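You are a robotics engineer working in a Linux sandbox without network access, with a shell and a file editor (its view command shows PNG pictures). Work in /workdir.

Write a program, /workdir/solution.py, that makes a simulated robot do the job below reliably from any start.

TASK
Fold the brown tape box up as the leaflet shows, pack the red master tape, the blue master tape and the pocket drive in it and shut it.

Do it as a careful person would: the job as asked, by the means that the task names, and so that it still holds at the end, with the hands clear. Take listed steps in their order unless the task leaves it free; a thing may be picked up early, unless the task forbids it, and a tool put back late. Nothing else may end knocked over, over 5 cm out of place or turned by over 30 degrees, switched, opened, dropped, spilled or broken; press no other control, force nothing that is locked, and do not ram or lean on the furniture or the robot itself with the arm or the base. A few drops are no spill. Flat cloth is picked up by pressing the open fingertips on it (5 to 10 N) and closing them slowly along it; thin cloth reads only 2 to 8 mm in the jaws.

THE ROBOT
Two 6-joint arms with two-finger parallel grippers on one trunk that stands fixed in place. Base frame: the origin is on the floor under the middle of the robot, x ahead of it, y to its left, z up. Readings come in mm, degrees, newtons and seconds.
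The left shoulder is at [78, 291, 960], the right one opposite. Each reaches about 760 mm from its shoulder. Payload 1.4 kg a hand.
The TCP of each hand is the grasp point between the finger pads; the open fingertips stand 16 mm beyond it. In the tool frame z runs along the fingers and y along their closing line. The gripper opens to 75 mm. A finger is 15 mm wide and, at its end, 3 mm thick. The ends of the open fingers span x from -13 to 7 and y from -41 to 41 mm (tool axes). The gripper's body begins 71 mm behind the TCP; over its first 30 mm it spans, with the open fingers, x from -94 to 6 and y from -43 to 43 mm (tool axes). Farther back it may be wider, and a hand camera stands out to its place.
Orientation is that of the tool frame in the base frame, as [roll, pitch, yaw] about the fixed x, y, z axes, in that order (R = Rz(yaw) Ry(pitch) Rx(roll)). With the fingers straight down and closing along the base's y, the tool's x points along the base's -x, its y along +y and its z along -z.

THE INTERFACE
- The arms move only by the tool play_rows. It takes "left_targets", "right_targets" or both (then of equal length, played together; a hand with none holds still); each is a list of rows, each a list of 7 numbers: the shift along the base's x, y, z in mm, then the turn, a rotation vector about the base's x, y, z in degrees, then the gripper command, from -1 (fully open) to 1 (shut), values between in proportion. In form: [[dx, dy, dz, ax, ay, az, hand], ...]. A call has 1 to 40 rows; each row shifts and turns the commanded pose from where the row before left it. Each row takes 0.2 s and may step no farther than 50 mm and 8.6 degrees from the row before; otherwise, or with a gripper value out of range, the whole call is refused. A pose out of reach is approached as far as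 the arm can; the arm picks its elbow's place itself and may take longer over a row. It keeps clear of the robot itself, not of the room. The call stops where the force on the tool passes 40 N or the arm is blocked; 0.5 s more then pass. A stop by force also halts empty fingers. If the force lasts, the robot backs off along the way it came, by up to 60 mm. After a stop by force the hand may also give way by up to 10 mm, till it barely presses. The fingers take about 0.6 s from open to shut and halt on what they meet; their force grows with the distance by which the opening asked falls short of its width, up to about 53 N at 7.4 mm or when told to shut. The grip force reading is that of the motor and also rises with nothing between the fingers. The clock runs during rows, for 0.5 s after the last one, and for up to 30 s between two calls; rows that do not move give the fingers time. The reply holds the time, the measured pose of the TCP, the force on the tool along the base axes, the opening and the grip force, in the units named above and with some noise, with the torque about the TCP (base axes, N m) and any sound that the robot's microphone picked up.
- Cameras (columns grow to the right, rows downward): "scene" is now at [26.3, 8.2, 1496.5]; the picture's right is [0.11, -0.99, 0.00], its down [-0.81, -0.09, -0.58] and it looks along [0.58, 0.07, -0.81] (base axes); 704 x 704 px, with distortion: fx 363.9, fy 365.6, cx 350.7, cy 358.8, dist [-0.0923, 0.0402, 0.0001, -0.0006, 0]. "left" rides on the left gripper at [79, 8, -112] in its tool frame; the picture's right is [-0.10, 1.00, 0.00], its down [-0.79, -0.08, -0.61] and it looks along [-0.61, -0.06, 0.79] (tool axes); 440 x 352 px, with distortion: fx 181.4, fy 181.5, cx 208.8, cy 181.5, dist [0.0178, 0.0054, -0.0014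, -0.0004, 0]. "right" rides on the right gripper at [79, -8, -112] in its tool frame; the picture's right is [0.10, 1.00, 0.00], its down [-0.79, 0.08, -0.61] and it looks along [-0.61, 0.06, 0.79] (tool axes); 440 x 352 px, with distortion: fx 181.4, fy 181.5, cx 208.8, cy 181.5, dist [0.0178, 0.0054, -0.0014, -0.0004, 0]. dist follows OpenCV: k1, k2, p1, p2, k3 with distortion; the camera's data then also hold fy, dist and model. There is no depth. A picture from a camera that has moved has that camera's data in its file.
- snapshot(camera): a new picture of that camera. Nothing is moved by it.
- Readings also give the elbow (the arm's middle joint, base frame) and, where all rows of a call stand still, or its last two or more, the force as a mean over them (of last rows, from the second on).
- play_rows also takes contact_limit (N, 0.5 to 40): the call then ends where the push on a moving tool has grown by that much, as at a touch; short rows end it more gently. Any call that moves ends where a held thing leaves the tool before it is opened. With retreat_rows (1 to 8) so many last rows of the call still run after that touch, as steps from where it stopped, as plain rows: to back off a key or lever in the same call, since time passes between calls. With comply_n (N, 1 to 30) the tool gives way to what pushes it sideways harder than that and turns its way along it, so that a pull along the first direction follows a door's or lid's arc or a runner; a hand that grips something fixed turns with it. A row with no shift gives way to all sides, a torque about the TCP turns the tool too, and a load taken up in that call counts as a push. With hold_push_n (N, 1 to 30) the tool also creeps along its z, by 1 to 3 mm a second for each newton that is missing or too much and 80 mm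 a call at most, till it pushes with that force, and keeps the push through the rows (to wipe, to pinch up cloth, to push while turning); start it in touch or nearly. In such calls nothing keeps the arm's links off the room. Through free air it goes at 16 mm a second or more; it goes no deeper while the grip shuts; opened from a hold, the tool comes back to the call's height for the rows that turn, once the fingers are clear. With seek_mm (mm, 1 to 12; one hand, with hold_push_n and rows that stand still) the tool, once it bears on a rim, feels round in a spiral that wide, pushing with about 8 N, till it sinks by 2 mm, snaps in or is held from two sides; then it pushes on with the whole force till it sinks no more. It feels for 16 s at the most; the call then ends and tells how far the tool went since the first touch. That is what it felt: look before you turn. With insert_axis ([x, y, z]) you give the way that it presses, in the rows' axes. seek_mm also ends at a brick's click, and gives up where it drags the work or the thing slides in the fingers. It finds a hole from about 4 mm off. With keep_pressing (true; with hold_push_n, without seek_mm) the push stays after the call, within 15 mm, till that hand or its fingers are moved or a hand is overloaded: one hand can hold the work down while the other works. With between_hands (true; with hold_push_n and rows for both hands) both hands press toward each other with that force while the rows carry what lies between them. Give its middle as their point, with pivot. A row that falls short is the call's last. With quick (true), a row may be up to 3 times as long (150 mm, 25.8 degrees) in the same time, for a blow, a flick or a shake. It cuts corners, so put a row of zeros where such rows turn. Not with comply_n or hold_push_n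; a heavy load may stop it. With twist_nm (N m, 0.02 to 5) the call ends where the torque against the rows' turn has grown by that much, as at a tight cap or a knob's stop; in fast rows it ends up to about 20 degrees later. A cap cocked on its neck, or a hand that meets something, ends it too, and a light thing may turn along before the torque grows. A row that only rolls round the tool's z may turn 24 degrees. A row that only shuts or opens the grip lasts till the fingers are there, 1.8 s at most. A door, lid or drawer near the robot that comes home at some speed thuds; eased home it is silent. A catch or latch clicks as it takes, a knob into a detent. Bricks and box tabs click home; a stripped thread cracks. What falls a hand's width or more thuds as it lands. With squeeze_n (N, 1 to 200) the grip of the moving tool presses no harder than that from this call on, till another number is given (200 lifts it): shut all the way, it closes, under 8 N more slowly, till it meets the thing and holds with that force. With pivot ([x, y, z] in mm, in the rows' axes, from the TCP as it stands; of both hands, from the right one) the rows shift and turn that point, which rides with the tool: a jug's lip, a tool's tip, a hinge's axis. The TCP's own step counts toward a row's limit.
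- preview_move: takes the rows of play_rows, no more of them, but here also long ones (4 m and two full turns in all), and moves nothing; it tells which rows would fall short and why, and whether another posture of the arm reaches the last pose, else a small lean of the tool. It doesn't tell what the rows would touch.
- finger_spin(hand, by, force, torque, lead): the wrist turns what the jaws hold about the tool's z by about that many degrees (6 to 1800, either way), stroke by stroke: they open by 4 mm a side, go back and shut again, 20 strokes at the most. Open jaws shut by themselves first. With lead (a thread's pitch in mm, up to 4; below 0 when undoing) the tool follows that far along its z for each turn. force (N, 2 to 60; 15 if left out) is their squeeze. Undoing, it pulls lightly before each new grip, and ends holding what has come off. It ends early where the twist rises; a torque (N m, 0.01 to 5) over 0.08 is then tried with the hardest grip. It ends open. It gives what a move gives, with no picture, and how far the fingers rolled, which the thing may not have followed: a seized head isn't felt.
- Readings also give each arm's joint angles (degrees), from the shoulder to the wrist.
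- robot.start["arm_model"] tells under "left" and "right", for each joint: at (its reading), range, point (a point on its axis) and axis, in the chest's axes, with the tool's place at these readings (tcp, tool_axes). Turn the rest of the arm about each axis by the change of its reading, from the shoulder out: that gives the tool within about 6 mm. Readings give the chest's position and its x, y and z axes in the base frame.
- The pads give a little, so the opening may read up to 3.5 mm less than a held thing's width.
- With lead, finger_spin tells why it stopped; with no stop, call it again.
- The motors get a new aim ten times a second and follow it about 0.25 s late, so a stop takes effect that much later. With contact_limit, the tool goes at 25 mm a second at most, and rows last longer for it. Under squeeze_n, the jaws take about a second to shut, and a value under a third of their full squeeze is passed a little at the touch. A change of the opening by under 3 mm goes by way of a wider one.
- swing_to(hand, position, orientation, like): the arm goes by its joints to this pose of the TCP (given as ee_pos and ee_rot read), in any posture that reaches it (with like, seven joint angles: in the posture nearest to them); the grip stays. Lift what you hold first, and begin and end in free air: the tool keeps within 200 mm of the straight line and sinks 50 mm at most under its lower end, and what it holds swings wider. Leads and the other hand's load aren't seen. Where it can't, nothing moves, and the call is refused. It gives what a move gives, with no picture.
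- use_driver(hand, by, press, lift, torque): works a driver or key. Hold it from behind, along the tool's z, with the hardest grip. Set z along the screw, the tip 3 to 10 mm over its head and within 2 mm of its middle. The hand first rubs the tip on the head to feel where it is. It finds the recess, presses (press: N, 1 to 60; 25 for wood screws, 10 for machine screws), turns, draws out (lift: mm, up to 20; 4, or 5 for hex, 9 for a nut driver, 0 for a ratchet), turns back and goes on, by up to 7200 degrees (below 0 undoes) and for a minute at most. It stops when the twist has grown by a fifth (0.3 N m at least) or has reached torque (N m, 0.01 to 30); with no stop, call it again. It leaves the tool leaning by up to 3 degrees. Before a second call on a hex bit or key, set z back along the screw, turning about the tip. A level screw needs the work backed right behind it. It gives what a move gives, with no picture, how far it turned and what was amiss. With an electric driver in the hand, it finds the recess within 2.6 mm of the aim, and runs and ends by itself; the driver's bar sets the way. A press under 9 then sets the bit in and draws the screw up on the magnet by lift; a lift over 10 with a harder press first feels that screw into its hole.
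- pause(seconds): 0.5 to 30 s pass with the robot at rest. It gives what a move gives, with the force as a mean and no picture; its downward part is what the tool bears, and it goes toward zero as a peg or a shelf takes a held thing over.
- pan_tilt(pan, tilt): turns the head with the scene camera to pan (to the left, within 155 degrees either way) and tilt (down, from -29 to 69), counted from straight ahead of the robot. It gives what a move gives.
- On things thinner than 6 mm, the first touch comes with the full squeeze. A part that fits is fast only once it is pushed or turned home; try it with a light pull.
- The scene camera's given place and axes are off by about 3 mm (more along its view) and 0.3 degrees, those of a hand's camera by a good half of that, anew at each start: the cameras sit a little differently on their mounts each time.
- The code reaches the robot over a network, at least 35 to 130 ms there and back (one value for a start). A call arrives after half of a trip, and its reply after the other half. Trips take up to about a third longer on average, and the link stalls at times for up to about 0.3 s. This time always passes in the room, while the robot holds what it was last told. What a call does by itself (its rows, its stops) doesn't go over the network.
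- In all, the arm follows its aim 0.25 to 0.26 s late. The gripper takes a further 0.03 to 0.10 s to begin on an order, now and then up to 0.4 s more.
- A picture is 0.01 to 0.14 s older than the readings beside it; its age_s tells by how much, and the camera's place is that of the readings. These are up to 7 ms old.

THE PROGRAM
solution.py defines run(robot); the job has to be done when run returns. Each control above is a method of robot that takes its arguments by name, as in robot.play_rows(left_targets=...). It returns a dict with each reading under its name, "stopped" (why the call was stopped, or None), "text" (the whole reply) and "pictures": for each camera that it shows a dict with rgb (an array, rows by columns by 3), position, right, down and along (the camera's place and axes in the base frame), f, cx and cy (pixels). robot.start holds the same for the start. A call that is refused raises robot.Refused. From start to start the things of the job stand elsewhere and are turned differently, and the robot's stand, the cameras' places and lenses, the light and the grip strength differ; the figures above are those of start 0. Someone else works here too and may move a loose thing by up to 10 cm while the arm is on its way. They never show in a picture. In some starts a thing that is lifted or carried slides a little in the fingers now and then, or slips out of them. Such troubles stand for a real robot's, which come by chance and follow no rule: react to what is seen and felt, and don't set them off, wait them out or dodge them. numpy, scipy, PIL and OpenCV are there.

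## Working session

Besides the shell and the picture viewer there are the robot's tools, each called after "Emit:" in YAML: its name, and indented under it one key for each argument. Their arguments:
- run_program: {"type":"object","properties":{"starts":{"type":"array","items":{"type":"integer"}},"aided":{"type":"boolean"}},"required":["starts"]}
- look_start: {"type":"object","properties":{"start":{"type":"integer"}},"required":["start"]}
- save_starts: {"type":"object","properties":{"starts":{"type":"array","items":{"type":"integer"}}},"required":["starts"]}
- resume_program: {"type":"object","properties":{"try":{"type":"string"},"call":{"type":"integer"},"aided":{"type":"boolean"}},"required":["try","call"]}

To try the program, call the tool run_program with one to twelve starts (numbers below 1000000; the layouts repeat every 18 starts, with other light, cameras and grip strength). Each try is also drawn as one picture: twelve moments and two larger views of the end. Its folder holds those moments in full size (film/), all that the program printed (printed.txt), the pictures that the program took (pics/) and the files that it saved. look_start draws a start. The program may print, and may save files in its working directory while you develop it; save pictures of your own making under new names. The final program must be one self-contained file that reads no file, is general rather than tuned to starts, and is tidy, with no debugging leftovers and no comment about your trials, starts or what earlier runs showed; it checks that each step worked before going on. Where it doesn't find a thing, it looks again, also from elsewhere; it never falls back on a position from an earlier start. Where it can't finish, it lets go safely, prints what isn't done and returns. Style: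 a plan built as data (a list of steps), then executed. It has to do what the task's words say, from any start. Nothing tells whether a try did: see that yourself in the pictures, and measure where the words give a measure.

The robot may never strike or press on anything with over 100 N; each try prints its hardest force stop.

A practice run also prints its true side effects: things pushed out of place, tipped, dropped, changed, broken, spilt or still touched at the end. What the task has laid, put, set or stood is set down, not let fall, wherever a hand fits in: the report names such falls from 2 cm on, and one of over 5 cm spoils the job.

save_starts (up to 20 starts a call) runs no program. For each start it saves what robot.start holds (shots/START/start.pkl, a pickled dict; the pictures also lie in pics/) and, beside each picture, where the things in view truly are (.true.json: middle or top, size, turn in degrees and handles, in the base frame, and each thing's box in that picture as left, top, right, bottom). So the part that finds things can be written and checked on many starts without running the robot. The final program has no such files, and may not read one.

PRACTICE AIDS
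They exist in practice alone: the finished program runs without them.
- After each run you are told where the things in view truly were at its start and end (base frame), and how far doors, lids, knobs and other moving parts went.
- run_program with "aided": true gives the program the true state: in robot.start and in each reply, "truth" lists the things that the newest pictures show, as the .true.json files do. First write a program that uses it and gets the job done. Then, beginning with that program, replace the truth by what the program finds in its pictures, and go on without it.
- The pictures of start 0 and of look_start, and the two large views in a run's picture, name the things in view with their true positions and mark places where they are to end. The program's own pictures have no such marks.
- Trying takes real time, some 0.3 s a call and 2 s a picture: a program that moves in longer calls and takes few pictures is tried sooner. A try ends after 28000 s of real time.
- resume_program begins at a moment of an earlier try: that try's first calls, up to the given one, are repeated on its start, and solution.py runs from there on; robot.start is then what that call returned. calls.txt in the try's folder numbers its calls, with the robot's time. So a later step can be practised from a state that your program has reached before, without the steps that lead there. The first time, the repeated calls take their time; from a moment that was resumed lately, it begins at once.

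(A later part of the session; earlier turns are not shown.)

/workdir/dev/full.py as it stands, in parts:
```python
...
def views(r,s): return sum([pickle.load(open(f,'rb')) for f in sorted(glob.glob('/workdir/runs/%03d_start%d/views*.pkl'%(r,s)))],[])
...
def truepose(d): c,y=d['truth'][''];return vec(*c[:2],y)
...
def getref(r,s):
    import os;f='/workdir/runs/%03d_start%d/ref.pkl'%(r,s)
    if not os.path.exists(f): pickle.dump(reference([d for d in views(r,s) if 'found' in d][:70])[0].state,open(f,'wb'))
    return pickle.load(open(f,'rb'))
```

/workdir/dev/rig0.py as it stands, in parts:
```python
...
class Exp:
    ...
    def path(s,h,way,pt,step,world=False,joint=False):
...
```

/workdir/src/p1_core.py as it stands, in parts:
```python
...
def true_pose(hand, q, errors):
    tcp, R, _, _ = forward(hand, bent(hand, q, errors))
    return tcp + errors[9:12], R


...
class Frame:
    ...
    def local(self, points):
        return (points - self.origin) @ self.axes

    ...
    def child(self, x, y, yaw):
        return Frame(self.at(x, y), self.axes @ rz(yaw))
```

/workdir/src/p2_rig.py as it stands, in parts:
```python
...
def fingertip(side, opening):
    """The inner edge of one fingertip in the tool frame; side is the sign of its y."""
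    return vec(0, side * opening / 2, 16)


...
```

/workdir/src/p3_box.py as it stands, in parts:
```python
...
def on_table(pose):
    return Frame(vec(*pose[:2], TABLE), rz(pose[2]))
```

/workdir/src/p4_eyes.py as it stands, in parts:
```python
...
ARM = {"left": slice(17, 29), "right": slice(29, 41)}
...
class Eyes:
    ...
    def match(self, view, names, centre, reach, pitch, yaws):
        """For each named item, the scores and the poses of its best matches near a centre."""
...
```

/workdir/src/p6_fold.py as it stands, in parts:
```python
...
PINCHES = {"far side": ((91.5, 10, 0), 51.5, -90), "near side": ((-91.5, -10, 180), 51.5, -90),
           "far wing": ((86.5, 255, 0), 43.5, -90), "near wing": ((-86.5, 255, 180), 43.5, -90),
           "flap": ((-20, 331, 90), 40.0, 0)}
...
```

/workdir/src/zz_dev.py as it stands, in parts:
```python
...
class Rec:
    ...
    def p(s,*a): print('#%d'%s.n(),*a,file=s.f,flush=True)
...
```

View /workdir/runs/052_start68/film.png

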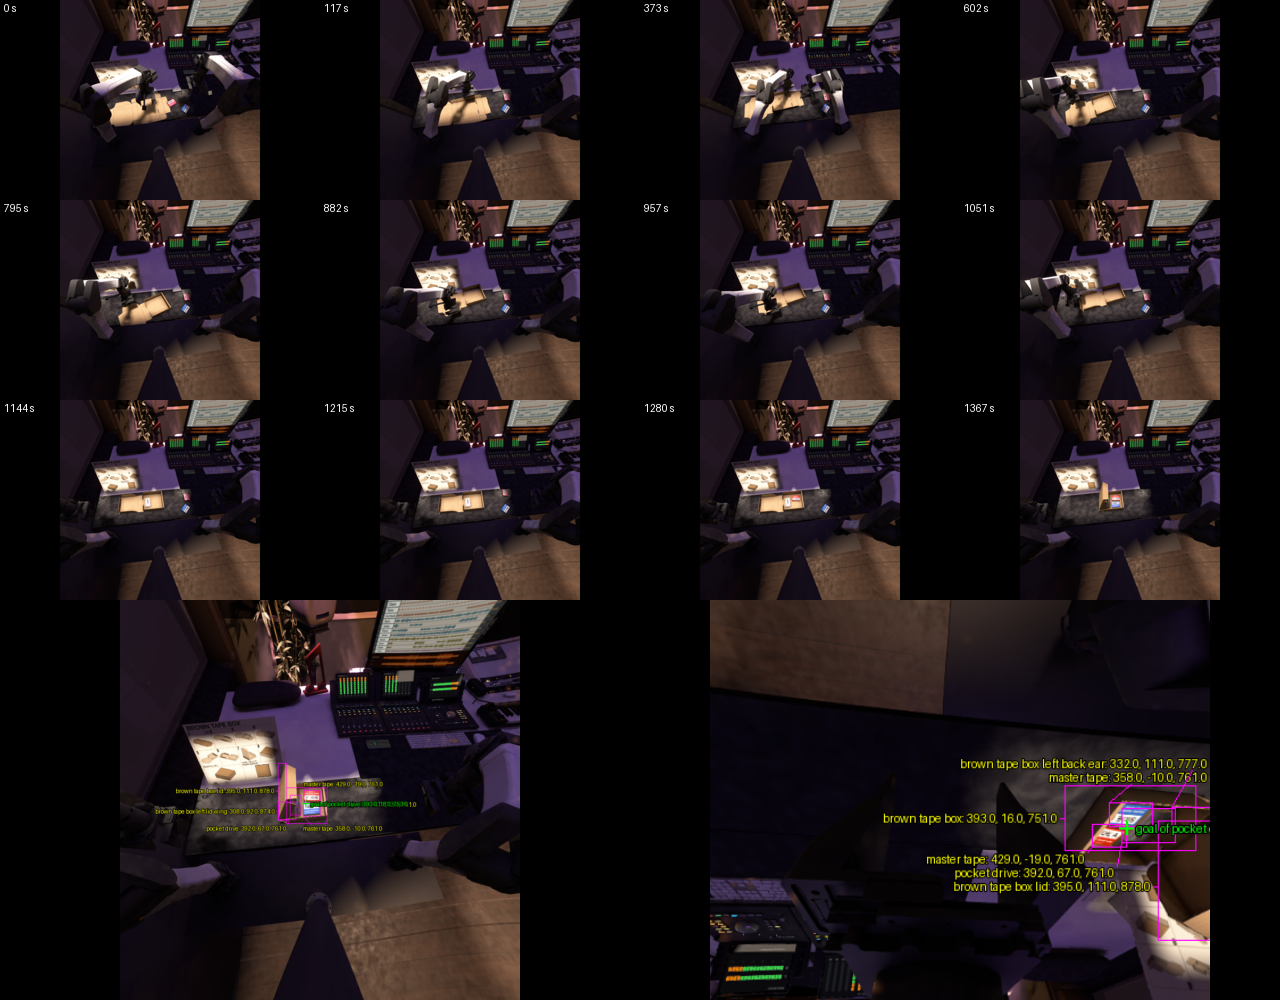

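```bash
cd /workdir && sed -n '/far side t=/,$p' runs/052_start66/log.txt | cut -c1-150
```

```text
#16 ===== fold up the far side t=25 
#25   lift from 0 tilt 53: w 64>9 [-1 -2 -1] box(365,146,0)-13/0 fS=4
#35   lift from 3 tilt 53: w 62>9 [ 0 -3 -1] box(362,147,0)-14/0 fS=8
#45   lift from 6 tilt 53: w 60>10 [-2 -1  0] box(355,149,0)-15/0 
#56   lift from 8 tilt 53: w 58>44 [ 0 -1  0] box(344,151,0)-16/0 fS=65
#67   lift from 33 tilt 53: w 58>12 [ 0 -2  1] box(343,152,0)-16/0 fFE=-2 fS=135 fBE=-2
#77   over from 77 w 37/37 [ 4. -2. 14.] box(300,170,0)-20/0 fS=91
#81 look s FAILED far side 77 0.67 0.39 s1 n109 d[ 36.6 -15.6   3.7] 
#83 look l  far side 77 0.81 0.83 s4 n152 d[ 4.1  1.4 -0.3] fS:86/77
#88 look l  far side 77 0.76 0.67 s14 n189 d[ 8.3  0.5 -0.4] fS:96/77
#92   over from 77 w 35/35 [ 5. -2. 13.] box(254,193,0)-23/0 fS=78
#96 look s FAILED far side 77 0.66 0.43 s1 n81 d[ 43.3 -18.5   0.6] 
#98 look l  far side 82 0.64 0.72 s3 n159 d[-2.2  4.6 -1.2] fS:82/77
#103 look l  far side 77 0.76 0.67 s15 n189 d[ 8.3  0.6 -0.7] fS:98/77
#107   over from 77 w 33/33 [ 4. -3. 10.] box(227,206,0)-24/0 fS=86
#111 look s FAILED far side 77 0.61 0.46 s1 n70 d[ 32.3 -12.4   0.3] 
#113 look l  far side 77 0.71 0.79 s1 n161 d[-0.6  4.4 -0.6] fS:92/77
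#118 look l  far side 77 0.77 0.70 s9 n157 d[ 7.2  1.9 -0.4] fS:96/77
#118 ===== fold up the near side t=215 box(247,202,1)-22/0 fS=77
#121 look l FAILED   0.59 0.39 s6 n147 d[ 7.2  1.9 -0.4] 
#121 look l    0.67 0.74 s1 n164 d[ 0.7  9.3 -0.2] 
#126   moved box(395,121,1)22/0 
#135   lift from 0 tilt 41: w 65>9 [4 1 1] box(391,118,0)22/0 
#141 look l  near side 0 0.78 0.86 s2 n121 d[-1.4  3.3 -0.3] nS:11/0
#145   lift from 0 tilt 41: w 66>12 [3 0 2] box(390,118,0)22/0 nS=12
#156   lift from 11 tilt 43: w 65>45 [ 3 -3  2] box(395,121,0)22/0 nS=51
#167   lift from 24 tilt 41: w 64>40 [ 2 -3  2] box(404,127,0)24/0 nS=72
#178   lift from 38 tilt 41: w 59>13 [2 0 2] box(405,127,0)25/0 nS=126
#188   over from 73 w 34/34 [-5. -2. 15.] box(434,139,0)24/0 nS=94 fFE=4
#192 look s FAILED near side 73 0.61 0.36 s3 n181 d[-25.2  -6.6   1.9] nS:73/78
#192 look s  near side 78 0.63 0.66 s1 n143 d[11.1  7.4  0.2] nS:67/78
#197 look s  near side 78 0.58 0.74 s3 n183 d[ 9.6  5.6 -0.4] nS:68/78
#203   over from 80 w 38/37 [-5. -2. 15.] box(458,144,0)19/0 nS=102
#210 look l    0.56 0.76 s1 n170 d[2.5 7.2 0.3] 
#215   moved box(388,120,0)22/0 nS=79
#218 look s  near side 79 0.72 0.78 s3 n176 d[9.4 7.4 0.2] nS:96/79
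#220 ===== fold in the ears t=403 fFE=1
#228   moved box(393,122,0)7/0 
#238   ear -4 2.3 box(390,122,1)8/0 fS=89 fBE=156
#245   ear -4 2.0 box(389,122,2)8/1 FW=-3 IW=2 nS=89 fS=78 nBE=164 fBE=90
#252   ear 11 2.2 FW=1 IW=0 nS=80 fFE=152 fS=89 nBE=94
#259   ear -4 2.0 box(388,122,1)8/0 nFE=152 nS=90 fFE=86 fS=78
#261 ===== roll and lock the front wall t=520 nFE=86 nS=80
#268 lifted l want [-64 -96  58] is [-65 -96  58] F [-2  1 -1] w2 box(385,117,21)8/9 nFE=90 
#269 under r want [ -10 -188   12] is [ -10 -190   10] F [-1 -1  0] w0 box(377,122,22)11/10 nFE=87 
#278 square l want [-35  45   1] is [-40  48   1] F [-1  0 21] w53 box(376,126,0)12/0 FW=6 WT=3 IW=2 nS=92 
#279 up r want [-10 -97  93] is [ -9 -90 100] F [-1 -2  1] w62 box(377,126,0)12/0 nFE=90 FW=90 WT=8 IW=7 fFE=91 
#280 f[0. 0.] r want [-10 -83  88] is [-10 -73  93] F [-3 -5  3] w62 WT=25 IW=14 fFE=94 
#281 f[-1. -1.] r want [-10 -74  78] is [ -9 -66  82] F [ 1 -1  6] w61 nFE=92 WT=35 IW=22 fFE=96 
#282 f[0. 0.] r want [-10 -69  68] is [ -8 -64  66] F [-1  1  5] w56 nFE=90 FW=89 WT=31 IW=55 fFE=93 
#283 f[-0. -0.] r want [-10 -66  60] is [ -8 -65  58] F [-1  1  6] w55 WT=28 IW=72 fFE=90 fS=80 
#284 f[-0. -0.] r want [-10 -62  51] is [ -9 -63  50] F [-1  0  5] w52 WT=26 IW=87 
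#285 f[0. 0.] r want [-10 -99  38] is [ -11 -100   31] F [-2 -3  5] w43 IW=100 fS=83 
#286   (the held thing left the tool;)
#287 f[0. 1.] r want [-10 -99  24] is [ -10 -100   26] F [-1 -3  7] w36 box(377,126,0)11/0 WT=29 IW=110 fS=84 
#288   (the held thing left the tool;)
#289   (the held thing left the tool;)
#290 f[0. 0.] r want [-10 -99  14] is [ -10 -100   12] F [-1 -2  2] w28 box(378,126,0)12/0 IW=125 fS=86 
#291   (the held thing left the tool;)
#292   (the held thing left the tool;)
#293 f[0. 0.] r want [-10 -99  10] is [ -9 -99  10] F [ 1 -3  2] w19 box(379,126,0)11/0 FW=90 WT=41 
#294 shut r want [-10 -99  10] is [ -9 -99   9] F [ 2 -1 -1] w8 WT=57 IW=122 
#298 shut r want [-10 -99  10] is [ -8 -98   9] F [-2 -3  0] w8 box(380,127,0)12/0 WT=60 IW=119 
#302 shut r want [-10 -99  10] is [ -7 -98   8] F [-1 -4 -1] w8 fS=88 
#306 shut r want [-10 -99  10] is [ -6 -98   8] F [-1 -3 -1] w8 box(380,128,0)12/0  
#311 off r want [-10 -94  80] is [-10 -93  78] F [ 3  2 -1] w26 nFE=88 FW=52 WT=34 IW=72 fFE=86 fS=79 
#312 top r want [-10 -81  48] is [-10 -77  59] F [ 1  4 19] w0 FW=55 IW=76 nS=90 fFE=92 
#318 TROUBLE the inner wall did not lock box(382,128,0)12/0 nS=80
#326 look l    0.66 0.83 s2 n188 d[1.4 3.8 0. ] IW:49/72
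#331   moved box(396,125,0)6/0 
#336 square l want [-35  45   1] is [-40  47   1] F [-1  0 21] w53 box(395,125,0)6/0 FW=51 IW=72 nS=92 fFE=86 
#339 look r    0.76 0.62 s2 n244 d[ 3.   5.6 -0.6] nS:81/92
#341 f[0. 0.] r want [-10 -94  60] is [-13 -90  61] F [-3 -1  7] w63 FW=67 WT=35 IW=74 fFE=109 fS=81 
#342 f[-0. -0.] r want [-10 -85  67] is [-13 -83  61] F [-1 -2  5] w62 nFE=89 FW=74 fFE=119 fS=84 
#343 f[-0.  0.] r want [-10 -74  71] is [-13 -76  60] F [-3 -3  3] w62 FW=77 fFE=123 fS=86 
#344 f[-0.  2.] r want [-10 -74  71] is [-12 -73  61] F [-2 -2  0] w62 FW=73 fFE=116 fS=84 
#345 f[-0.  3.] r want [-10 -74  71] is [-10 -71  63] F [ 1 -2  1] w62 FW=69 fFE=110 
#346 f[-0.  4.] r want [-10 -65  73] is [ -8 -60  68] F [-3 -3  1] w62 WT=34 IW=70 fFE=93 fS=79 
#347 f[0. 0.] r want [-10 -69  68] is [-17 -85  38] F [ 2  1 -1] w56 FW=47 fFE=86 
#348 f[1. 4.] r want [-10 -69  68] is [-15 -73  46] F [2 0 0] w56 FW=51 
#349 f[2. 7.] r want [-10 -69  68] is [-10 -66  60] F [ 0 -1 -2] w56 FW=64 
#350 f[1. 8.] r want [-10 -66  60] is [ -7 -64  60] F [-1 -1  0] w54 FW=70 IW=68 fFE=90 
#351 f[1. 8.] r want [-10 -62  51] is [ -6 -62  56] F [-2 -3  1] w53 FW=72 WT=31 
#352 f[0. 0.] r want [-10 -99  38] is [  -7 -110   46] F [-1 -3 10] w49 FW=75 WT=6 IW=94 fFE=92 
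#353 f[ 0. -2.] r want [-10 -99  38] is [  -6 -110   46] F [ 1 -2 12] w49  
#354 f[ 0. -3.] r want [-10 -99  38] is [  -6 -110   45] F [ 0 -2 13] w49  
#355 f[ 0. -5.] r want [-10 -99  24] is [  -6 -106   44] F [-1 -4 18] w49  
#356 f[ 0. -8.] r want [-10 -99  24] is [  -5 -106   44] F [ 2 -3 23] w49 IW=96 
#357 f[ 0. -8.] r want [-10 -99  24] is [  -6 -107   43] F [ 1 -2 22] w49 WT=8 
#358 f[ 0. -8.] r want [-10 -99  14] is [  -6 -107   41] F [-2 -5 21] w49 FW=69 WT=16 fFE=86 fS=84 
#359 f[ 0. -8.] r want [-10 -99  14] is [  -6 -108   41] F [-1 -4 21] w49  
#360 f[ 0. -8.] r want [-10 -99  14] is [  -6 -108   41] F [ 0 -4 20] w49  
#361 f[ 0. -8.] r want [-10 -99  10] is [  -5 -103   42] F [-1 -4 19] w49  
#362 f[ 0. -8.] r want [-10 -99  10] is [  -6 -104   42] F [-2 -5 20] w49 WT=17 
#363 f[ 0. -8.] r want [-10 -99  10] is [  -5 -104   42] F [ 0 -5 21] w49  
#364 shut r want [-10 -99  10] is [ -5 -99  44] F [ 1 -3 10] w49  
#368 shut r want [-10 -99  10] is [  -6 -104   40] F [-1 -5 10] w50 FW=61 WT=24 fFE=102 fS=90 
#372 shut r want [-10 -99  10] is [  -4 -119   27] F [-2 -6  7] w46 box(395,126,0)6/0 FW=44 WT=31 IW=92 fS=86 
#376 shut r want [-10 -99  10] is [  -5 -125   21] F [-4 -8  4] w46 box(396,126,0)6/0 nFE=115 FW=36 IW=100 fFE=98 fS=80 
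#381   (the held thing left the tool;)
#382 off r want [-10 -94  80] is [ -8 -97  80] F [-3 -2  1] w26 box(400,130,0)7/0 nFE=86 FW=41 WT=23 IW=68 nS=87 fFE=86 fS=77 
#383 top r want [-10 -81  48] is [-10 -91  10] F [0 8 6] w0 FW=-0 WT=30 IW=130 
#389 TROUBLE the inner wall did not lock box(401,129,0)7/0 nS=80
#391 END 
#391 wall 681 sim 724.6
```

```bash
cd /workdir && grep -v ' f\[' runs/052_start20/log.txt | cut -c1-130 | head -150
```

```text
#0 ===== find the box and the things t=0 box(396,18,0)31/0 
#3 desk 200.0
#11 look l    0.56 0.75 s2 n81 d[-2.9  3.4 -0.3] 
#16 ===== put the things aside t=25 
#19 item r blue tape 0.68 [ 434. -196.   89.] [-3.6  0.6  0. ]
#22 grasp r want [ -74 -208    6] is [ -74 -207    5] F [ 0 -1  0] w57 box(396,18,1)31/0  
#25 put r want [-217 -186    6] is [-219 -186    5] F [0 0 4] w57 box(396,18,0)31/0  
#32 item r pocket drive 0.50 [ 605. -190.   33.] [-4.4 -5.1  0. ]
#34 slid r want [ 536 -314   16] is [ 509 -320    3] F [ 2  4 10] w0  
#39 item s pocket drive 0.37 [ 562. -241.   36.] [-3.1  2.6 -1. ]
#39   dragged pocket drive [ 562. -241.   36.]
#42 item r pocket drive 0.47 [ 562. -249.   37.] [-3.5 -4.8  0. ]
#44   (: the force on the tool passed)
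#47 TROUBLE a move was stopped: stopped in row 22 (right hand): the force on the tool passed its limit at 40 N (the readings are f
#55 item r pocket drive 0.56 [ 553. -249.   39.] [-1.6 -4.7  1. ]
#57 slid r want [ 494 -378   16] is [ 472 -367    2] F [ 4  7 10] w0  
#62 item s pocket drive 0.46 [ 546. -244.   33.] [-4.5  1.4 -2. ]
#62   dragged pocket drive [ 546. -244.   33.]
#62 ===== fold up the far side t=129 
#67 look l  far side -0 0.47 0.69 s1 n95 d[-1.9  0.5 -0.1] 
#71   lift from 0 tilt 53: w 70>9 [-2  1  3] box(400,19,0)31/0 fS=5
#77 look l  far side 4 0.45 0.69 s0 n95 d[-1.3  0.6 -0.2] 
#81 slid l want [378 192   1] is [384 189   5] F [ 1 -4  8] w0 box(399,106,0)21/0  
#86   moved 
#91 look l  far side 4 0.58 0.73 s0 n94 d[-1.   0.3 -0.4] 
#95   lift from 4 tilt 53: w 68>10 [ 0 -1  3] box(395,105,0)20/0 fS=18
#101 look l  far side 18 0.63 0.69 s0 n92 d[-1.6 -0.7 -0.2] fS:9/18
#106   lift from 18 tilt 53: w 68>45 [-1  2  3] box(386,101,0)19/0 fS=72
#117   lift from 37 tilt 53: w 57>12 [ 1 -1  4] fBE=-2 fS=136 fFE=-2
#126   (the force on the tool passed)
#129   stopped stopped in row 34 (left hand): the force on the to box(354,94,0)17/0 fS=79
#132 look s FAILED far side 76 0.55 0.33 s0 n157 d[29.9  6.9  2. ] fS:76/79
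#134 look l  far side 79 0.93 0.93 s7 n147 d[ 3.8  0.8 -0.6] fS:89/79
#142   (the force on the tool passed)
#145   stopped stopped in row 34 (left hand): the force on the to box(320,87,0)14/0 fBE=-0 fFE=-0
#148 look s FAILED far side 81 0.61 0.33 s0 n139 d[30.8  6.3  3. ] 
#159   over from 83 w 37/38 [ 4.  2. 20.] box(321,87,0)14/0 fBE=-26 fS=147 fFE=-26
#163 look s  far side 83 0.90 0.93 s2 n113 d[-1.  -0.   0.4] fBE:-0/-10 fS:83/87 fFE:-0/-10
#165 ===== fold up the near side t=311 box(325,88,0)14/0 fBE=-10 fS=87 fFE=-10
#173   moved box(391,130,0)22/0 
#182   lift from 0 tilt 43: w 66>12 [ 4 -1  4] box(389,128,0)22/0 nS=12
#193   lift from 10 tilt 43: w 67>47 [2 1 4] box(395,132,0)23/0 nS=53
#204   lift from 24 tilt 43: w 65>42 [ 2 -1  5] box(404,137,0)24/0 nS=76
#215   lift from 40 tilt 41: w 61>14 [1 2 4] box(403,136,0)24/0 nS=128
#221 look l  near side 74 0.57 0.71 s2 n160 d[0.8 0.4 0.8] 
#225   over from 74 w 35/35 [-5. -2. 18.] box(404,136,0)24/0 nBE=-19 nS=144 nFE=-18
#229 look s  near side 85 0.65 0.73 s6 n161 d[12.5  5.6  0.1] nS:70/85
#231 ===== fold in the ears t=431 box(403,135,0)24/0 nBE=-4 nS=85 nFE=-4
#239   moved box(397,125,0)6/0 
#249   ear -14 2.7 box(386,121,1)10/0 fBE=148
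#259   ear -4 2.2 box(386,121,1)10/1 nBE=164 nS=90 fBE=85 FW=-2 fS=85
#266   ear 20 2.2 box(386,121,2)10/1 nBE=93 nS=85 FW=1 fS=89 fFE=152
#273   ear -4 1.8 box(385,121,1)10/0 nS=90 nFE=152 fS=87 fFE=86
#275 ===== roll and lock the front wall t=549 box(384,122,1)10/0 nS=85 nFE=86
#283   moved box(395,124,1)6/0 
#290 lifted l want [-64 -96  58] is [-64 -96  61] F [-2  2 -1] w2 box(394,120,20)7/9 nFE=90 
#291 under r want [ -10 -188   12] is [ -10 -191    8] F [ 0 -1 -1] w0 box(385,126,21)10/10 nFE=86 
#297 square l want [-35  45   1] is [-37  47   4] F [-1  1 22] w54 box(385,131,0)10/0 nS=92 FW=6 WT=3 IW=2 
#298 up r want [-10 -97  93] is [-10 -90 100] F [-4 -4  2] w62 nFE=90 FW=90 WT=8 IW=7 fFE=90 
#314 shut r want [-10 -99  10] is [-11 -98  19] F [2 0 4] w8 WT=69 IW=111 
#318 shut r want [-10 -99  10] is [ -9 -97  17] F [-2 -5  1] w9 box(386,132,0)11/0 WT=80 IW=100 
#320 off r want [-10 -94  80] is [ -9 -95  77] F [3 2 0] w25  
#321 top r want [-10 -81  48] is [-13 -84  46] F [ 1  4 15] w0 WT=84 IW=95 
#327 ===== fold up the far wing t=639 box(387,132,0)11/0 
#336   lift from 0 tilt 53: w 63>11 [-1 -2  4] box(387,133,1)11/0 
#346   lift from 1 tilt 53: w 63>12 [ 0 -2  3] box(389,133,1)11/0 
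#356   lift from 1 tilt 53: w 65>12 [-1 -1  4] box(390,133,1)11/0 fW=3
#362 look l  far wing 8 0.96 0.95 s2 n121 d[2.6 0.  0.5] fW:8/3
#366   lift from 8 tilt 53: w 66>14 [ 0 -1  4] box(389,131,1)11/0 fW=18
#376   (the arm was blocked (hand on)
#377   lift from 16 tilt 53: w 65>18 [-1 -1  5] box(373,125,1)13/0 fW=29
#388 look l  far wing 27 0.79 0.42 s0 n146 d[ 1.9 -0.5  0. ] 
#392   (the arm was blocked (hand on)
#393   lift from 27 tilt 53: w 54>14 [-2 -1  8] box(375,123,1)15/0 fW=12
#399 look l  far wing 15 0.75 0.41 s0 n137 d[ 1.5 -0.7 -0.2] 
#403   lift from 15 tilt 53: w 53>14 [-6 -1  9] box(370,118,1)17/0 
#409 look l  far wing 12 0.75 0.42 s1 n138 d[ 0.8 -1.3 -0. ] 
#414 look l  far wing 14 0.79 0.42 s0 n148 d[ 0.6 -1.9 -0.2] 
#418   lift from 14 tilt 51: w 54>14 [-7  0  9] box(367,112,1)19/0 
#428   lift from 12 tilt 31: w 36>15 [-7  0  9] box(366,105,1)21/0 fW=9
#437   moved box(388,27,1)9/0 
#440 look s  far wing 16 0.92 0.78 s0 n423 d[ 1.7 -1.5 -0.6] fW:16/10 IW:107/96
#446   lift from 12 tilt 53: w 38>13 [-6 -2  9] box(381,19,1)12/0 IW=96
#461   lift from 11 tilt 53: w 50>13 [-6 -2  9] box(378,15,1)14/0 
#471   lift from 11 tilt 53: w 43>13 [-7  0  9] box(373,9,1)17/0 
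#486   lift from 11 tilt 53: w 48>14 [-5 -1  9] box(370,3,1)19/0 
#496   lift from 11 tilt 53: w 50>14 [-6  0  9] box(367,-2,1)21/0 
#506   lift from 10 tilt 53: w 49>13 [-8 -1  9] box(365,-7,1)23/0 
#516   lift from 10 tilt 53: w 53>14 [-7 -1  9] box(364,-12,1)24/0 
#526   lift from 10 tilt 53: w 44>14 [-7  0  9] box(361,-19,1)27/0 
#541   lift from 10 tilt 53: w 50>14 [-8 -1  9] box(360,-23,1)28/0 
#551   lift from 13 tilt 53: w 54>14 [-6  2 13] box(357,-31,1)31/0 
#557 look l  far wing 9 0.49 0.61 s6 n160 d[ 0.8 -0.8  0.4] 
#562 look l FAILED far wing 10 0.51 0.57 s5 n148 d[ 2.1 -0.5  0.1] 
#562 look l FAILED far wing 10 0.50 0.57 s5 n148 d[ 2.1 -0.5  0.1] 
#562 TROUBLE the box is not where it was box(355,-35,1)32/0 
#575   moved box(384,24,0)8/0 
#584   lift from 10 tilt 53: w 65>14 [-1 -2  4] box(378,20,1)10/0 fW=18
#600   lift from 17 tilt 53: w 67>37 [ 0 -2  4] box(367,13,1)12/0 fW=72
#616   lift from 36 tilt 53: w 56>16 [ 0 -2  5] box(367,12,1)13/0 fW=135
#620 look s  far wing 77 0.93 0.82 s1 n463 d[ 4.6 -2.  -0.4] IW:106/97
#626   over from 77 w 19/19 [-0.  1. 22.] box(368,12,1)13/0 fW=155
#632 ===== fold up the near wing t=1170 fW=91
#640   moved box(446,11,1)13/0 
#649   lift from 0 tilt 43: w 62>12 [2 1 4] box(444,10,1)13/0 nW=2
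#659   lift from 1 tilt 43: w 62>15 [2 0 4] nW=16
#670   lift from 15 tilt 43: w 64>37 [2 0 4] box(448,8,1)11/0 nW=67
#681   lift from 34 tilt 41: w 62>15 [1 1 4] box(447,8,1)11/0 nW=129
#691   over from 75 w 18/19 [-4. -1. 19.] box(447,7,1)11/0 nW=154
#697 ===== fold up the flap t=1290 nW=90
#702 look l  flap -3 0.76 0.86 s2 n167 d[ 5.6 -0.3 -0.5] fl:-3/1
#706   lift from 0 tilt 53: w 62>12 [ 2 -1  4] box(447,10,1)11/0 fl=18
#712 look l  flap 18 0.77 0.86 s0 n164 d[ 5.5 -2.8 -0.4] fl:7/18
#716   lift from 18 tilt 53: w 70>16 [0 1 4] box(447,11,1)11/0 fl=135
#726   over from 71 w 29/29 [ 0.  3. 12.] fl=172
#736   over from 98 w 27/27 [-1.  4. 12.] box(447,20,1)11/0 
#742 look l  flap 107 0.62 0.74 s4 n233 d[ 5.  -3.  -0.7] fl:107/103
#742 ===== pack the pocket drive t=1382 box(447,18,1)11/0 fl=103
#750   moved box(397,19,0)0/0 
#753 item s pocket drive 0.45 [ 555. -247.   33.] [ 4.5 -2.3 -2. ]
#756 item r pocket drive 0.29 [ 578. -270.  136.] [ 27.1 -24.9 -79. ]
#759 item s pocket drive 0.36 [506. 143.  55.] [-45.  387.7  20. ]
#762 item r pocket drive 0.36 [520. 111.  93.] [-30.5 356.1  58. ]
#765 item r pocket drive 0.24 [524.  81. 115.] [-27. 326.  80.]
#768 item s pocket drive 0.36 [701. 213. 105.] [149.8 458.2  70. ]
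#772 item r pocket drive 0.18 [698. 246.  40.] [147.1 490.9   5. ]
#776 item s pocket drive 0.33 [507. 139.  53.] [-43.8 384.3  18. ]
#779 item r pocket drive 0.34 [524. 107.  90.] [-26.9 352.4  55. ]
#782 item r pocket drive 0.22 [526.  78. 112.] [-25.4 323.5  77. ]
#785 look s  overview  0.90 0.74 s4 n619 d[ 9.5 -5.3  0.1] 
#785 item s blue tape 0.66 [ 312. -254.    0.] [11.3 -6.   1. ]
#785 item s pocket drive 0.33 [ 385. -293.   91.] [-166.   -48.5   56. ]
#788 item r pocket drive 0.42 [ 388. -263.   91.] [-163.   -18.5   56. ]
#791 item r pocket drive 0.47 [ 357. -239.   86.] [-194.3    6.2   51. ]
#791 TROUBLE the pocket drive could not be picked up box(398,19,0)0/0 WT=82
#796 look s  overview  0.90 0.74 s5 n618 d[10.6 -5.7  0.1] 
#799 look s  overview  0.90 0.75 s4 n618 d[11.4 -6.2  0.1] 
#799 item s blue tape 0.66 [ 314. -254.    2.] [13.  -6.4  3. ]
#799 item s pocket drive 0.32 [ 513. -128.  122.] [-38.  117.1  87. ]
#802 item r pocket drive 0.31 [521. -97.  71.] [-30.5 148.   36. ]
#805 look s  overview  0.90 0.75 s5 n618 d[12.1 -6.8  0.1] 
#805 item s blue tape 0.66 [ 314. -254.    3.] [13.4 -6.3  4. ]
#805 item s pocket drive 0.33 [314.  60.  79.] [-237.3  304.8   44. ]
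#808 item r pocket drive 0.26 [310.  28.  71.] [-241.3  272.9   36. ]
#811 look s  overview  0.89 0.75 s5 n619 d[12.8 -7.3  0.1] 
#811 item s blue tape 0.66 [ 315. -255.    3.] [14.4 -6.7  4. ]
#811 item s pocket drive 0.35 [ 388. -295.   91.] [-163.5  -50.    56. ]
#814 item r pocket drive 0.35 [ 359. -281.  133.] [-192.1  -36.2  -82. ]
#817 item r pocket drive 0.35 [ 346. -259.  163.] [-205.4  -14.   -52. ]
#820 item r pocket drive 0.41 [ 308. -248.   23.] [-243.3   -3.4  -12. ]
```

```bash
cd /workdir && cat dev/calls.py dev/lifts.py; cat dev/full.py | head -80; cat dev/ed.py
```

```text
import sys;sys.path.insert(0,'/workdir/dev')
from full import *
def calls(r,s,want):
    L=pickle.load(open('/workdir/runs/%03d_start%d/log.pkl'%(r,s),'rb'));jq=lambda o,h:np.array(o[h+'_joint angles'])[[0,1,3,4,5,6]]
    V=[d for d in views(r,s) if 'found' in d]
    P={h:list(forward(h,jq(L[0][2],h))[:2]) for h in HANDS}
    for n,(name,k,o) in enumerate(L):
        if name=='play_rows':
            import re
            m=re.search(r'row (\d+)',str(o.get('stopped')));upto=int(m[1]) if m else 99
            for h in HANDS:
                rows=k.get(h+'_targets') or []
                for row in rows[:upto]: P[h]=[P[h][0]+row[:3],turn(row[3:6])@P[h][1]]
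                if rows and (n in want or (not want and o.get('stopped'))):
                    d=[d for d in V if d['n']<=n][-1];q=jq(o,h);t,Rr=true_pose(h,q,d['state'][ARM[h]]);b=on_table(d['state'][:3]);qo=inverse(h,*P[h])[0]
                    print(s,'#%d'%n,h[0],'%d/%d'%(min(upto,len(rows)),len(rows)),str(o.get('stopped'))[30:52],'tip',b.local(t+Rr@TIP).round().astype(int),'q',q.round().astype(int),'ord-q',(qo-q).round().astype(int),'lag',(P[h][0]-forward(h,q)[0]).round().astype(int),'F',np.round(o[h+'_contact_force']).astype(int),'w%.0f'%o[h+'_grip_width'])
            if o.get('stopped'):
                for h in HANDS: P[h]=list(forward(h,jq(o,h))[:2])
        if name=='swing_to':
            h=k['hand'];P[h]=[np.array(k['position']),Rotation.from_euler('xyz',k['orientation'],degrees=True).as_matrix()]
if __name__=='__main__':
    for a in sys.argv[2:]:
        s,*w=a.split(':');calls(int(sys.argv[1]),int(s),[n for x in w for p in [list(map(int,x.split('-')))] for n in range(p[0],p[-1]+1)])
import sys;sys.path.insert(0,'/workdir/dev')
from full import *
import re
def one(r,s):
    L=pickle.load(open('/workdir/runs/%03d_start%d/log.pkl'%(r,s),'rb'));V=[d for d in views(r,s) if 'found' in d];ref=getref(r,s)
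    crease=None
    for line in open('/workdir/runs/%03d_start%d/log.txt'%(r,s)):
        m=re.match(r'#(\d+) ===== fold up the (\w+ ?\w*) t',line)
        if m: crease=m[2].strip()
        m=re.match(r'#(\d+)   lift from (\d+) tilt (\d+): w (\d+)>(\d+)(.*)',line)
        if not m or int(m[2])>6: continue
        n=int(m[1]);d=[d for d in V if d['n']<n][-1];nxt=[d for d in V if d['n']>n][:1]
        fr=on_table(truepose(d)).child(*PINCHES[crease][0]);out=[]
        for k in range(d['n']+1,d['n']+3):
            o=L[k][2];q=np.array(o['left_joint angles'])[[0,1,3,4,5,6]];t,Rr=true_pose('left',q,ref[ARM['left']]);w=o['left_grip_width']
            tips=sorted([fr.local(t+Rr@fingertip(sd,w)) for sd in(1,-1)],key=lambda p:p[0])
            out.append('in(%3.0f,%4.1f) out(%3.0f,%4.1f) F%s g%.0f'%(tips[0][0],tips[0][2],tips[1][0],tips[1][2],(fr.axes.T@o['left_contact_force']).round().astype(int),o['left_grasp_force']))
        print(s,crease,'%2.0f>%2.0f'%(d['truth'][crease],nxt[0]['truth'][crease] if nxt else -1),' | '.join(out),'w',m[4])
for a in sys.argv[2:]: one(int(sys.argv[1]),int(a))
import pickle,glob,sys,types
for f in sorted(glob.glob('/workdir/src/p[0-9]*.py')): exec(compile(open(f).read(),f,'exec'))
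np.set_printoptions(suppress=True,precision=1,linewidth=220)
def views(r,s): return sum([pickle.load(open(f,'rb')) for f in sorted(glob.glob('/workdir/runs/%03d_start%d/views*.pkl'%(r,s)))],[])
def mkjob(state=None,edge=250):
    st=pickle.load(open('/workdir/shots/0/start.pkl','rb'));j=Job(types.SimpleNamespace(start=st));j.desk_edge=edge
    if state is not None: j.eyes.state[:]=state
    return j
def say(*a): pass
class FakeRig(Rig):
    def __init__(s): s.errors={}
    def laden(s,h): return False
def mkview(d):
    rig=FakeRig();rig.reading={**{h+'_joint angles':np.insert(d['joints'][h],2,0) for h in HANDS},**{h+'_grip_width':d['openings'][h] for h in HANDS}}
    v=View(d['cam'],d['pic'],rig);v.laden=d['laden'];return v
def truepose(d): c,y=d['truth'][''];return vec(*c[:2],y)
def flatish(d): return d['truth'][''][0][2]<754
def trueangles(d): return np.array([d['truth'].get(n,0) for n in CREASES],float)
def reference(V,rounds=2):
    E=Eyes(FakeRig());vs=[(d,mkview(d)) for d in V if 'found' in d and flatish(d)];P0=E.covariance.copy()
    for r in range(rounds):
        E.covariance=P0*(1 if r==0 else .3);ok=0
        for d,v in vs:
            if r==0 and not ok: E.state[17:]=vs[4][0]['state'][17:]
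            for i,(a,s) in enumerate(zip(truepose(d),(.6,.6,.35))): E.expect(i,a,s)
            for n,a in zip(CREASES,trueangles(d)): E.folded(n,a,.7)
            ok+=E.fit(v)
    return E,ok,len(vs)
def relerr(d,ref,hand,state=None):
    state=d['state'] if state is None else state;q=d['joints'][hand]
    f=lambda s,p:(lambda t,R:on_table(p).local(t+R@TIP))(*true_pose(hand,q,s[ARM[hand]]))
    return f(state,state[:3])-f(ref,truepose(d))
def sheet(ims,n=4,f='/workdir/pics/a.png'):
    ims=list(ims)+[ims[0]*0]*(-len(ims)%n);cv2.imwrite(f,np.vstack([np.hstack(ims[i:i+n]) for i in range(0,len(ims),n)])[:,:,::-1])
def show(v,k=1.4,g=.7): return cv2.resize(((v.rgb/255.)**g*255).astype('uint8'),None,fx=k,fy=k,interpolation=cv2.INTER_CUBIC)
def crop(v,im,k): 
    if v.camera!='scene': return im[::-1,::-1].copy()
    h,w=round(352*k),round(440*k);return im[int(230*k):int(230*k)+h,int(60*k):int(60*k)+w].copy()
def draw(E,v,k=1.2,angles=None):
    im=show(v,k);o=E.outline(v,angles)
    for u,s,i in zip(o.at,o.support(),o.inner): cv2.circle(im,tuple(((u+.5)*k-.5).round().astype(int)),1,((0,255,0),(0,120,255))[int(i)] if s>.5 else (255,0,0),-1)
    return crop(v,im,k)
def attruth(d,ref):
    E=Eyes(FakeRig());E.state[:]=ref;E.state[:3]=truepose(d);E.state[ANGLES]=trueangles(d);return E
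def getref(r,s):
    import os;f='/workdir/runs/%03d_start%d/ref.pkl'%(r,s)
    if not os.path.exists(f): pickle.dump(reference([d for d in views(r,s) if 'found' in d][:70])[0].state,open(f,'wb'))
    return pickle.load(open(f,'rb'))
def sub(f,a,b,n=1):
    s=open(f).read(); assert a in s,(f,a); open(f,'w').write(s.replace(a,b,n))
def between(f,a,b,new):
    s=open(f).read(); i=s.index(a); j=s.index(b,i) if b else len(s); open(f,'w').write(s[:i]+new+s[j:])
S='/workdir/src/';C=S+'p1_core.py';R=S+'p2_rig.py';B=S+'p3_box.py';Ey=S+'p4_eyes.py';J=S+'p5_job.py';F=S+'p6_fold.py';I=S+'p7_items.py';L=S+'p8_lid.py';P=S+'p9_plan.py';D=S+'zz_dev.py'
```

```bash
cd /workdir && cat > dev/lifts.py <<'EOF'
import sys;sys.path.insert(0,'/workdir/dev')
from full import *
import re
def one(r,s,only=None,lim=25):
    L=pickle.load(open('/workdir/runs/%03d_start%d/log.pkl'%(r,s),'rb'));V=[d for d in views(r,s) if 'found' in d];ref=getref(r,s)
    crease=None
    for line in open('/workdir/runs/%03d_start%d/log.txt'%(r,s)):
        m=re.match(r'#(\d+) ===== fold up the (\w+ ?\w*) t',line)
        if m: crease=m[2].strip()
        m=re.match(r'#(\d+)   lift from (\d+) tilt (\d+): w (\d+)>(\d+)(.*)',line)
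        if not m or int(m[2])>lim or (only and only not in crease): continue
        n=int(m[1]);d=[d for d in V if d['n']<n][-1];nxt=[d for d in V if d['n']>n][:1]
        fr=on_table(truepose(d)).child(*PINCHES[crease][0]);out=[]
        for k in range(d['n']+2,d['n']+5):
            o=L[k][2];q=np.array(o['left_joint angles'])[[0,1,3,4,5,6]];t,Rr=true_pose('left',q,ref[ARM['left']]);w=o['left_grip_width']
            tips=sorted([fr.local(t+Rr@fingertip(sd,w)) for sd in(1,-1)],key=lambda p:p[0])
            out.append('i%3.0f,%4.1f o%3.0f,%4.1f F%3d%3d%3d'%(tips[0][0],tips[0][2],tips[1][0],tips[1][2],*(fr.axes.T@o['left_contact_force']).round()))
        print(n,crease[0]+crease[-4],'%2.0f>%2.0f'%(d['truth'][crease],nxt[0]['truth'][crease] if nxt else -1),' | '.join(out),'w',m[4],'y%.0f'%tips[0][1])
for a in sys.argv[2:]: print(a);one(int(sys.argv[1]),int(a))
EOF
python3 dev/lifts.py 52 20 68
```

```text
20
71 fs -0> 5 i-20, 2.6 o 54,-0.8 F -5  4 19 | i-19, 2.9 o 50,-0.2 F  1  1 17 | i-13, 6.3 o -7,13.0 F -2 -2 11 w 70 y1
95 fs  6>18 i-18, 3.0 o 56,-0.4 F -4  1 18 | i-17, 2.9 o 51,-0.0 F  1 -1 17 | i-10, 6.8 o -3,14.3 F  0  0  9 w 68 y-1
106 fs 18>38 i-21, 3.4 o 53,-0.1 F -2 -1 15 | i-18, 3.5 o 50, 0.6 F  2  0 14 | i-11, 7.2 o 15,43.3 F  4  1 13 w 68 y1
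182 ns  0>12 i-14, 5.0 o 61, 2.8 F -1  0 23 | i-12, 5.4 o 54, 3.2 F  2  1 20 | i -8, 6.1 o  1,13.8 F  2 -3 10 w 66 y2
193 ns 12>26 i-17, 5.5 o 58, 3.2 F -2  0 18 | i-15, 5.1 o 52, 3.0 F  3 -1 17 | i -8, 6.1 o 26,38.5 F  5 -1 13 w 67 y2
204 ns 26>40 i-19, 5.3 o 56, 3.1 F -1 -2 18 | i-17, 5.5 o 48, 3.2 F  2 -1 16 | i-12, 5.9 o 18,35.2 F  4 -1 12 w 65 y2
336 fw  0> 0 i-22, 4.5 o 52, 0.8 F -7 -1 20 | i-18, 4.1 o 45, 1.5 F  1  0 19 | i-25, 6.2 o-18,14.7 F  3  0  8 w 63 y-3
346 fw  0> 0 i-25, 4.1 o 49, 0.3 F -4 -1 22 | i-21, 3.8 o 42, 1.3 F  2  0 18 | i-30, 6.6 o-22,15.6 F  2  1  6 w 63 y-1
356 fw  0> 3 i-27, 4.6 o 47, 1.0 F -4 -2 21 | i-24, 3.6 o 41, 0.9 F  1 -2 18 | i-32, 6.3 o-24,15.2 F  2  0  7 w 65 y1
366 fw  3>18 i-28, 4.9 o 45, 1.4 F -5  1 17 | i-24, 3.9 o 42, 1.4 F  1  0 15 | i-32, 6.5 o-23,17.1 F  3 -1  7 w 66 y-1
377 fw 18>29 i-30, 5.3 o 44, 1.3 F -5 -1 16 | i-23, 4.2 o 41, 1.8 F  1 -1 16 | i-18,20.6 o -0,47.3 F  1  1  1 w 65 y-1
403 fw 12>12 i-32,10.0 o 42, 4.4 F -8 -1 22 | i-13, 5.8 o 40, 4.4 F -1 -2 19 | i-26, 6.9 o-17,17.8 F  2  0  9 w 53 y-0
418 fw 12>12 i-34, 9.9 o 40, 4.2 F -6 -1 22 | i-15, 5.6 o 38, 4.2 F -4  0 19 | i-24, 7.4 o-15,18.2 F  0  0  9 w 54 y-1
428 fw 12>10 i-33,10.2 o 41, 4.3 F -7  0 24 | i  2, 4.8 o 38, 4.5 F -2  1 18 | i-10, 6.3 o  3,14.0 F  3  1  8 w 36 y-1
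446 fw 10>10 i-32, 9.4 o 42, 3.7 F -5  0 19 | i  2, 4.2 o 39, 3.9 F -2  2 18 | i-23, 6.3 o-15,16.6 F  4  0  9 w 38 y-3
461 fw 10>10 i-34, 9.5 o 40, 4.0 F -7 -1 21 | i-11, 4.8 o 38, 3.8 F -2  0 18 | i-25, 8.0 o-17,18.1 F  3  0  7 w 50 y0
471 fw 10>10 i-35, 9.3 o 38, 3.7 F -6 -2 21 | i -7, 4.4 o 36, 4.0 F  0  2 17 | i-25, 8.5 o-17,18.6 F  3  0  8 w 43 y0
486 fw 10>10 i-31, 9.3 o 43, 4.4 F -5 -1 22 | i -8, 4.6 o 40, 4.1 F -2  1 20 | i-22, 8.6 o-13,19.2 F  3 -1  9 w 48 y-2
496 fw 10>10 i-32, 9.6 o 42, 4.2 F -8 -1 23 | i-10, 5.4 o 41, 4.6 F -4  1 17 | i-21, 8.8 o-12,19.7 F  4  0  8 w 50 y1
506 fw 10>10 i-32, 9.8 o 41, 4.5 F -7 -1 24 | i -9, 5.3 o 40, 4.5 F -3  1 21 | i-21, 8.7 o-13,18.8 F  4  0  8 w 49 y-1
516 fw 10>10 i-31, 9.4 o 43, 4.3 F -8 -1 24 | i-11, 5.9 o 42, 4.7 F -4 -1 20 | i-19, 9.1 o-11,19.8 F  4  0  8 w 53 y-1
526 fw 10>10 i-36, 9.9 o 38, 4.9 F -7 -1 23 | i -7, 5.3 o 36, 4.9 F  0  1 19 | i-23, 9.0 o-14,20.0 F  4  0  9 w 44 y-0
541 fw 10>10 i-32,10.2 o 41, 4.7 F -8 -1 26 | i -9, 5.6 o 40, 4.8 F -2  1 18 | i-16, 8.5 o -7,18.3 F  3  0 10 w 50 y-2
551 fw 10>10 i-33,13.8 o 40, 4.8 F -5  0 25 | i-15, 9.3 o 39, 5.2 F -1 -1 21 | i-20, 7.8 o -9,16.0 F  3  1 10 w 54 y3
584 fw 10>18 i-29, 4.6 o 46, 0.8 F -5 -1 16 | i-22, 4.0 o 43, 1.7 F  3 -1 16 | i-25, 6.5 o-16,17.7 F  3  0  7 w 65 y0
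600 fw 18>38 i-29, 4.5 o 46, 1.5 F -3  0 16 | i-25, 4.3 o 42, 2.0 F  1  1 12 | i-24, 8.2 o -2,38.0 F  3  0 12 w 67 y-0
649 nw  0> 2 i-20, 6.0 o 55, 3.2 F -3  0 26 | i-18, 5.4 o 45, 3.1 F  5  1 24 | i-18, 5.4 o -9,12.9 F  1  0  9 w 62 y0
659 nw  2>16 i-19, 5.5 o 56, 3.0 F -1 -1 25 | i-16, 5.4 o 46, 3.1 F  0 -1 20 | i-13, 5.3 o -2,15.1 F  0 -1  9 w 62 y0
670 nw 16>35 i-24, 5.5 o 51, 3.0 F -1 -1 21 | i-22, 5.6 o 42, 3.1 F  3 -1 19 | i-14, 5.7 o 12,32.1 F  5 -1 11 w 64 y-2
706 ff  1>18 i-17, 4.2 o 58, 1.8 F -3  1 24 | i-15, 4.5 o 47, 2.1 F  2 -1 21 | i-10, 5.5 o -3,15.0 F  1  1  9 w 62 y-5
716 ff 18>68 i-30, 4.2 o 45, 1.9 F -2  0 19 | i-29, 4.3 o 41, 2.1 F  2  1 18 | i-20, 5.3 o-11,17.9 F  4  3 12 w 70 y-3
68
38 fs -0>12 i-22, 2.0 o 53,-2.4 F -3  1 18 | i-21, 1.2 o 50,-2.4 F  3 -2 17 | i-16, 9.4 o-10,16.0 F -2 -2  8 w 71 y-2
49 fs 12>36 i-21, 2.2 o 54,-1.5 F -2 -1 16 | i-15, 1.8 o 46,-0.9 F  1  0 13 | i-14, 7.5 o 14,44.1 F  4  0 12 w 61 y-6
93 ns  0> 3 i-13, 4.6 o 62, 3.0 F -3  1 23 | i-12, 5.0 o 54, 3.4 F  3  0 20 | i-15, 5.1 o -8,12.2 F  0 -1  9 w 66 y5
103 ns  3>14 i-13, 4.5 o 62, 3.0 F -3  0 23 | i-11, 5.0 o 54, 3.3 F  1  1 20 | i-10, 5.6 o -2,14.9 F  3 -1  7 w 66 y5
114 ns 14>26 i-15, 5.5 o 60, 4.0 F -3  1 17 | i-13, 5.3 o 53, 3.8 F  0  1 17 | i-16, 4.3 o 14,39.8 F  7 -5 16 w 66 y9
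264 fw  0> 7 i-29, 3.6 o 45,-2.5 F -2  0 19 | i-17, 2.0 o 44,-1.1 F  2  1 16 | i-18, 8.6 o-11,17.0 F  3  1  9 w 62 y-2
274 fw  7> 6 i-34, 6.4 o 41,-0.3 F -5 -1 21 | i-13, 2.5 o 38, 0.2 F -1  0 17 | i-16, 8.4 o -9,18.2 F  4  1  9 w 52 y1
284 fw  6> 6 i-30, 5.7 o 44, 0.3 F -3  0 22 | i-11, 1.7 o 42, 0.3 F  1  0 19 | i-16, 9.1 o -9,19.0 F  4  1  8 w 52 y1
294 fw  6> 6 i-31, 7.1 o 43, 0.5 F -6 -1 23 | i-13, 3.3 o 42, 1.1 F -2  0 18 | i-13, 9.3 o -5,19.7 F  3  0 10 w 55 y2
304 fw  6> 6 i-34, 6.1 o 41, 0.3 F -4  1 22 | i -8, 2.3 o 39, 1.2 F -2  1 18 | i-17, 9.2 o -8,19.5 F  4  0  9 w 46 y2
314 fw  6> 6 i-33, 6.8 o 41, 1.5 F -5  1 22 | i-10, 3.0 o 39, 1.8 F -2  0 18 | i-18, 8.8 o -8,18.8 F  3  1  9 w 49 y2
324 fw  6> 6 i-34, 5.6 o 41, 1.4 F -4  0 24 | i-15, 2.8 o 39, 1.7 F  0  0 18 | i-18, 9.4 o -7,19.2 F  2  2 10 w 54 y2
342 fw  6> 6 i-35, 6.3 o 39, 0.2 F -5  0 22 | i-20, 3.6 o 39, 1.1 F -1 -1 21 | i-18, 8.9 o-10,19.0 F  4 -1  8 w 58 y-0
352 fw  6> 6 i-32, 5.9 o 42, 0.5 F -4  1 21 | i-10, 2.2 o 40, 1.2 F  0  0 19 | i-19, 9.0 o-11,19.0 F  4  0  9 w 50 y2
362 fw  6> 6 i-34, 6.6 o 40, 0.6 F -5  0 21 | i-10, 2.9 o 39, 1.6 F  0  0 19 | i-20, 9.4 o-12,20.2 F  4  0  8 w 49 y1
372 fw  6>24 i-29, 5.9 o 45, 1.3 F -3  1 23 | i-20, 2.4 o 43,-0.5 F  2  1 19 | i-19,10.3 o -9,22.3 F  4 -1  6 w 63 y-2
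388 fw 24>12 i-33, 7.3 o 41, 2.6 F -4  1 19 | i-15, 3.8 o 39, 2.6 F  0  2 16 | i-21,10.4 o-12,21.9 F  5  0 10 w 54 y-1
398 fw 12>11 i-35, 8.2 o 39, 3.6 F -4  0 19 | i-16, 4.5 o 37, 3.4 F -1  0 16 | i-21,11.0 o-12,22.4 F  2 -1  8 w 53 y1
408 fw 11>10 i-30, 7.4 o 44, 3.2 F -6  0 20 | i-13, 4.7 o 43, 3.9 F  1  0 15 | i-18,11.3 o-10,21.6 F  4  0  9 w 56 y2
419 fw 10>33 i-29, 6.0 o 45, 1.5 F -4 -1 18 | i-21, 4.4 o 44, 1.8 F  2  0 16 | i-21,10.8 o  3,40.9 F  5  0 13 w 65 y0
476 nw  0> 1 i-10, 2.4 o 64, 1.8 F  4  2 28 | i-12, 4.8 o 44, 3.5 F  3  2 26 | i-12, 3.8 o -5,11.3 F 11 -4 20 w 56 y-3
486 nw  1> 1 i-12, 2.0 o 63, 1.9 F  3  1 26 | i-14, 4.6 o 41, 3.1 F  4  3 24 | i-15, 3.8 o -8,12.1 F  5 -3 13 w 55 y-6
496 nw  1>17 i-12, 2.5 o 63, 1.7 F  3  1 28 | i-15, 4.9 o 43, 3.0 F  3  3 24 | i-16, 3.8 o -8,12.8 F  3 -1  8 w 58 y-3
549 ff  0>14 i-19, 2.7 o 56, 0.4 F -2  0 18 | i-17, 3.0 o 43, 0.7 F  2 -2 17 | i-16, 4.4 o -9,13.9 F  2  2  9 w 60 y-2
560 ff 14>76 i-28, 3.0 o 47, 0.7 F -1  2 16 | i-25, 3.1 o 40, 0.8 F  2 -2 16 | i-28, 3.8 o-15,21.6 F  0  0 10 w 66 y-3
```

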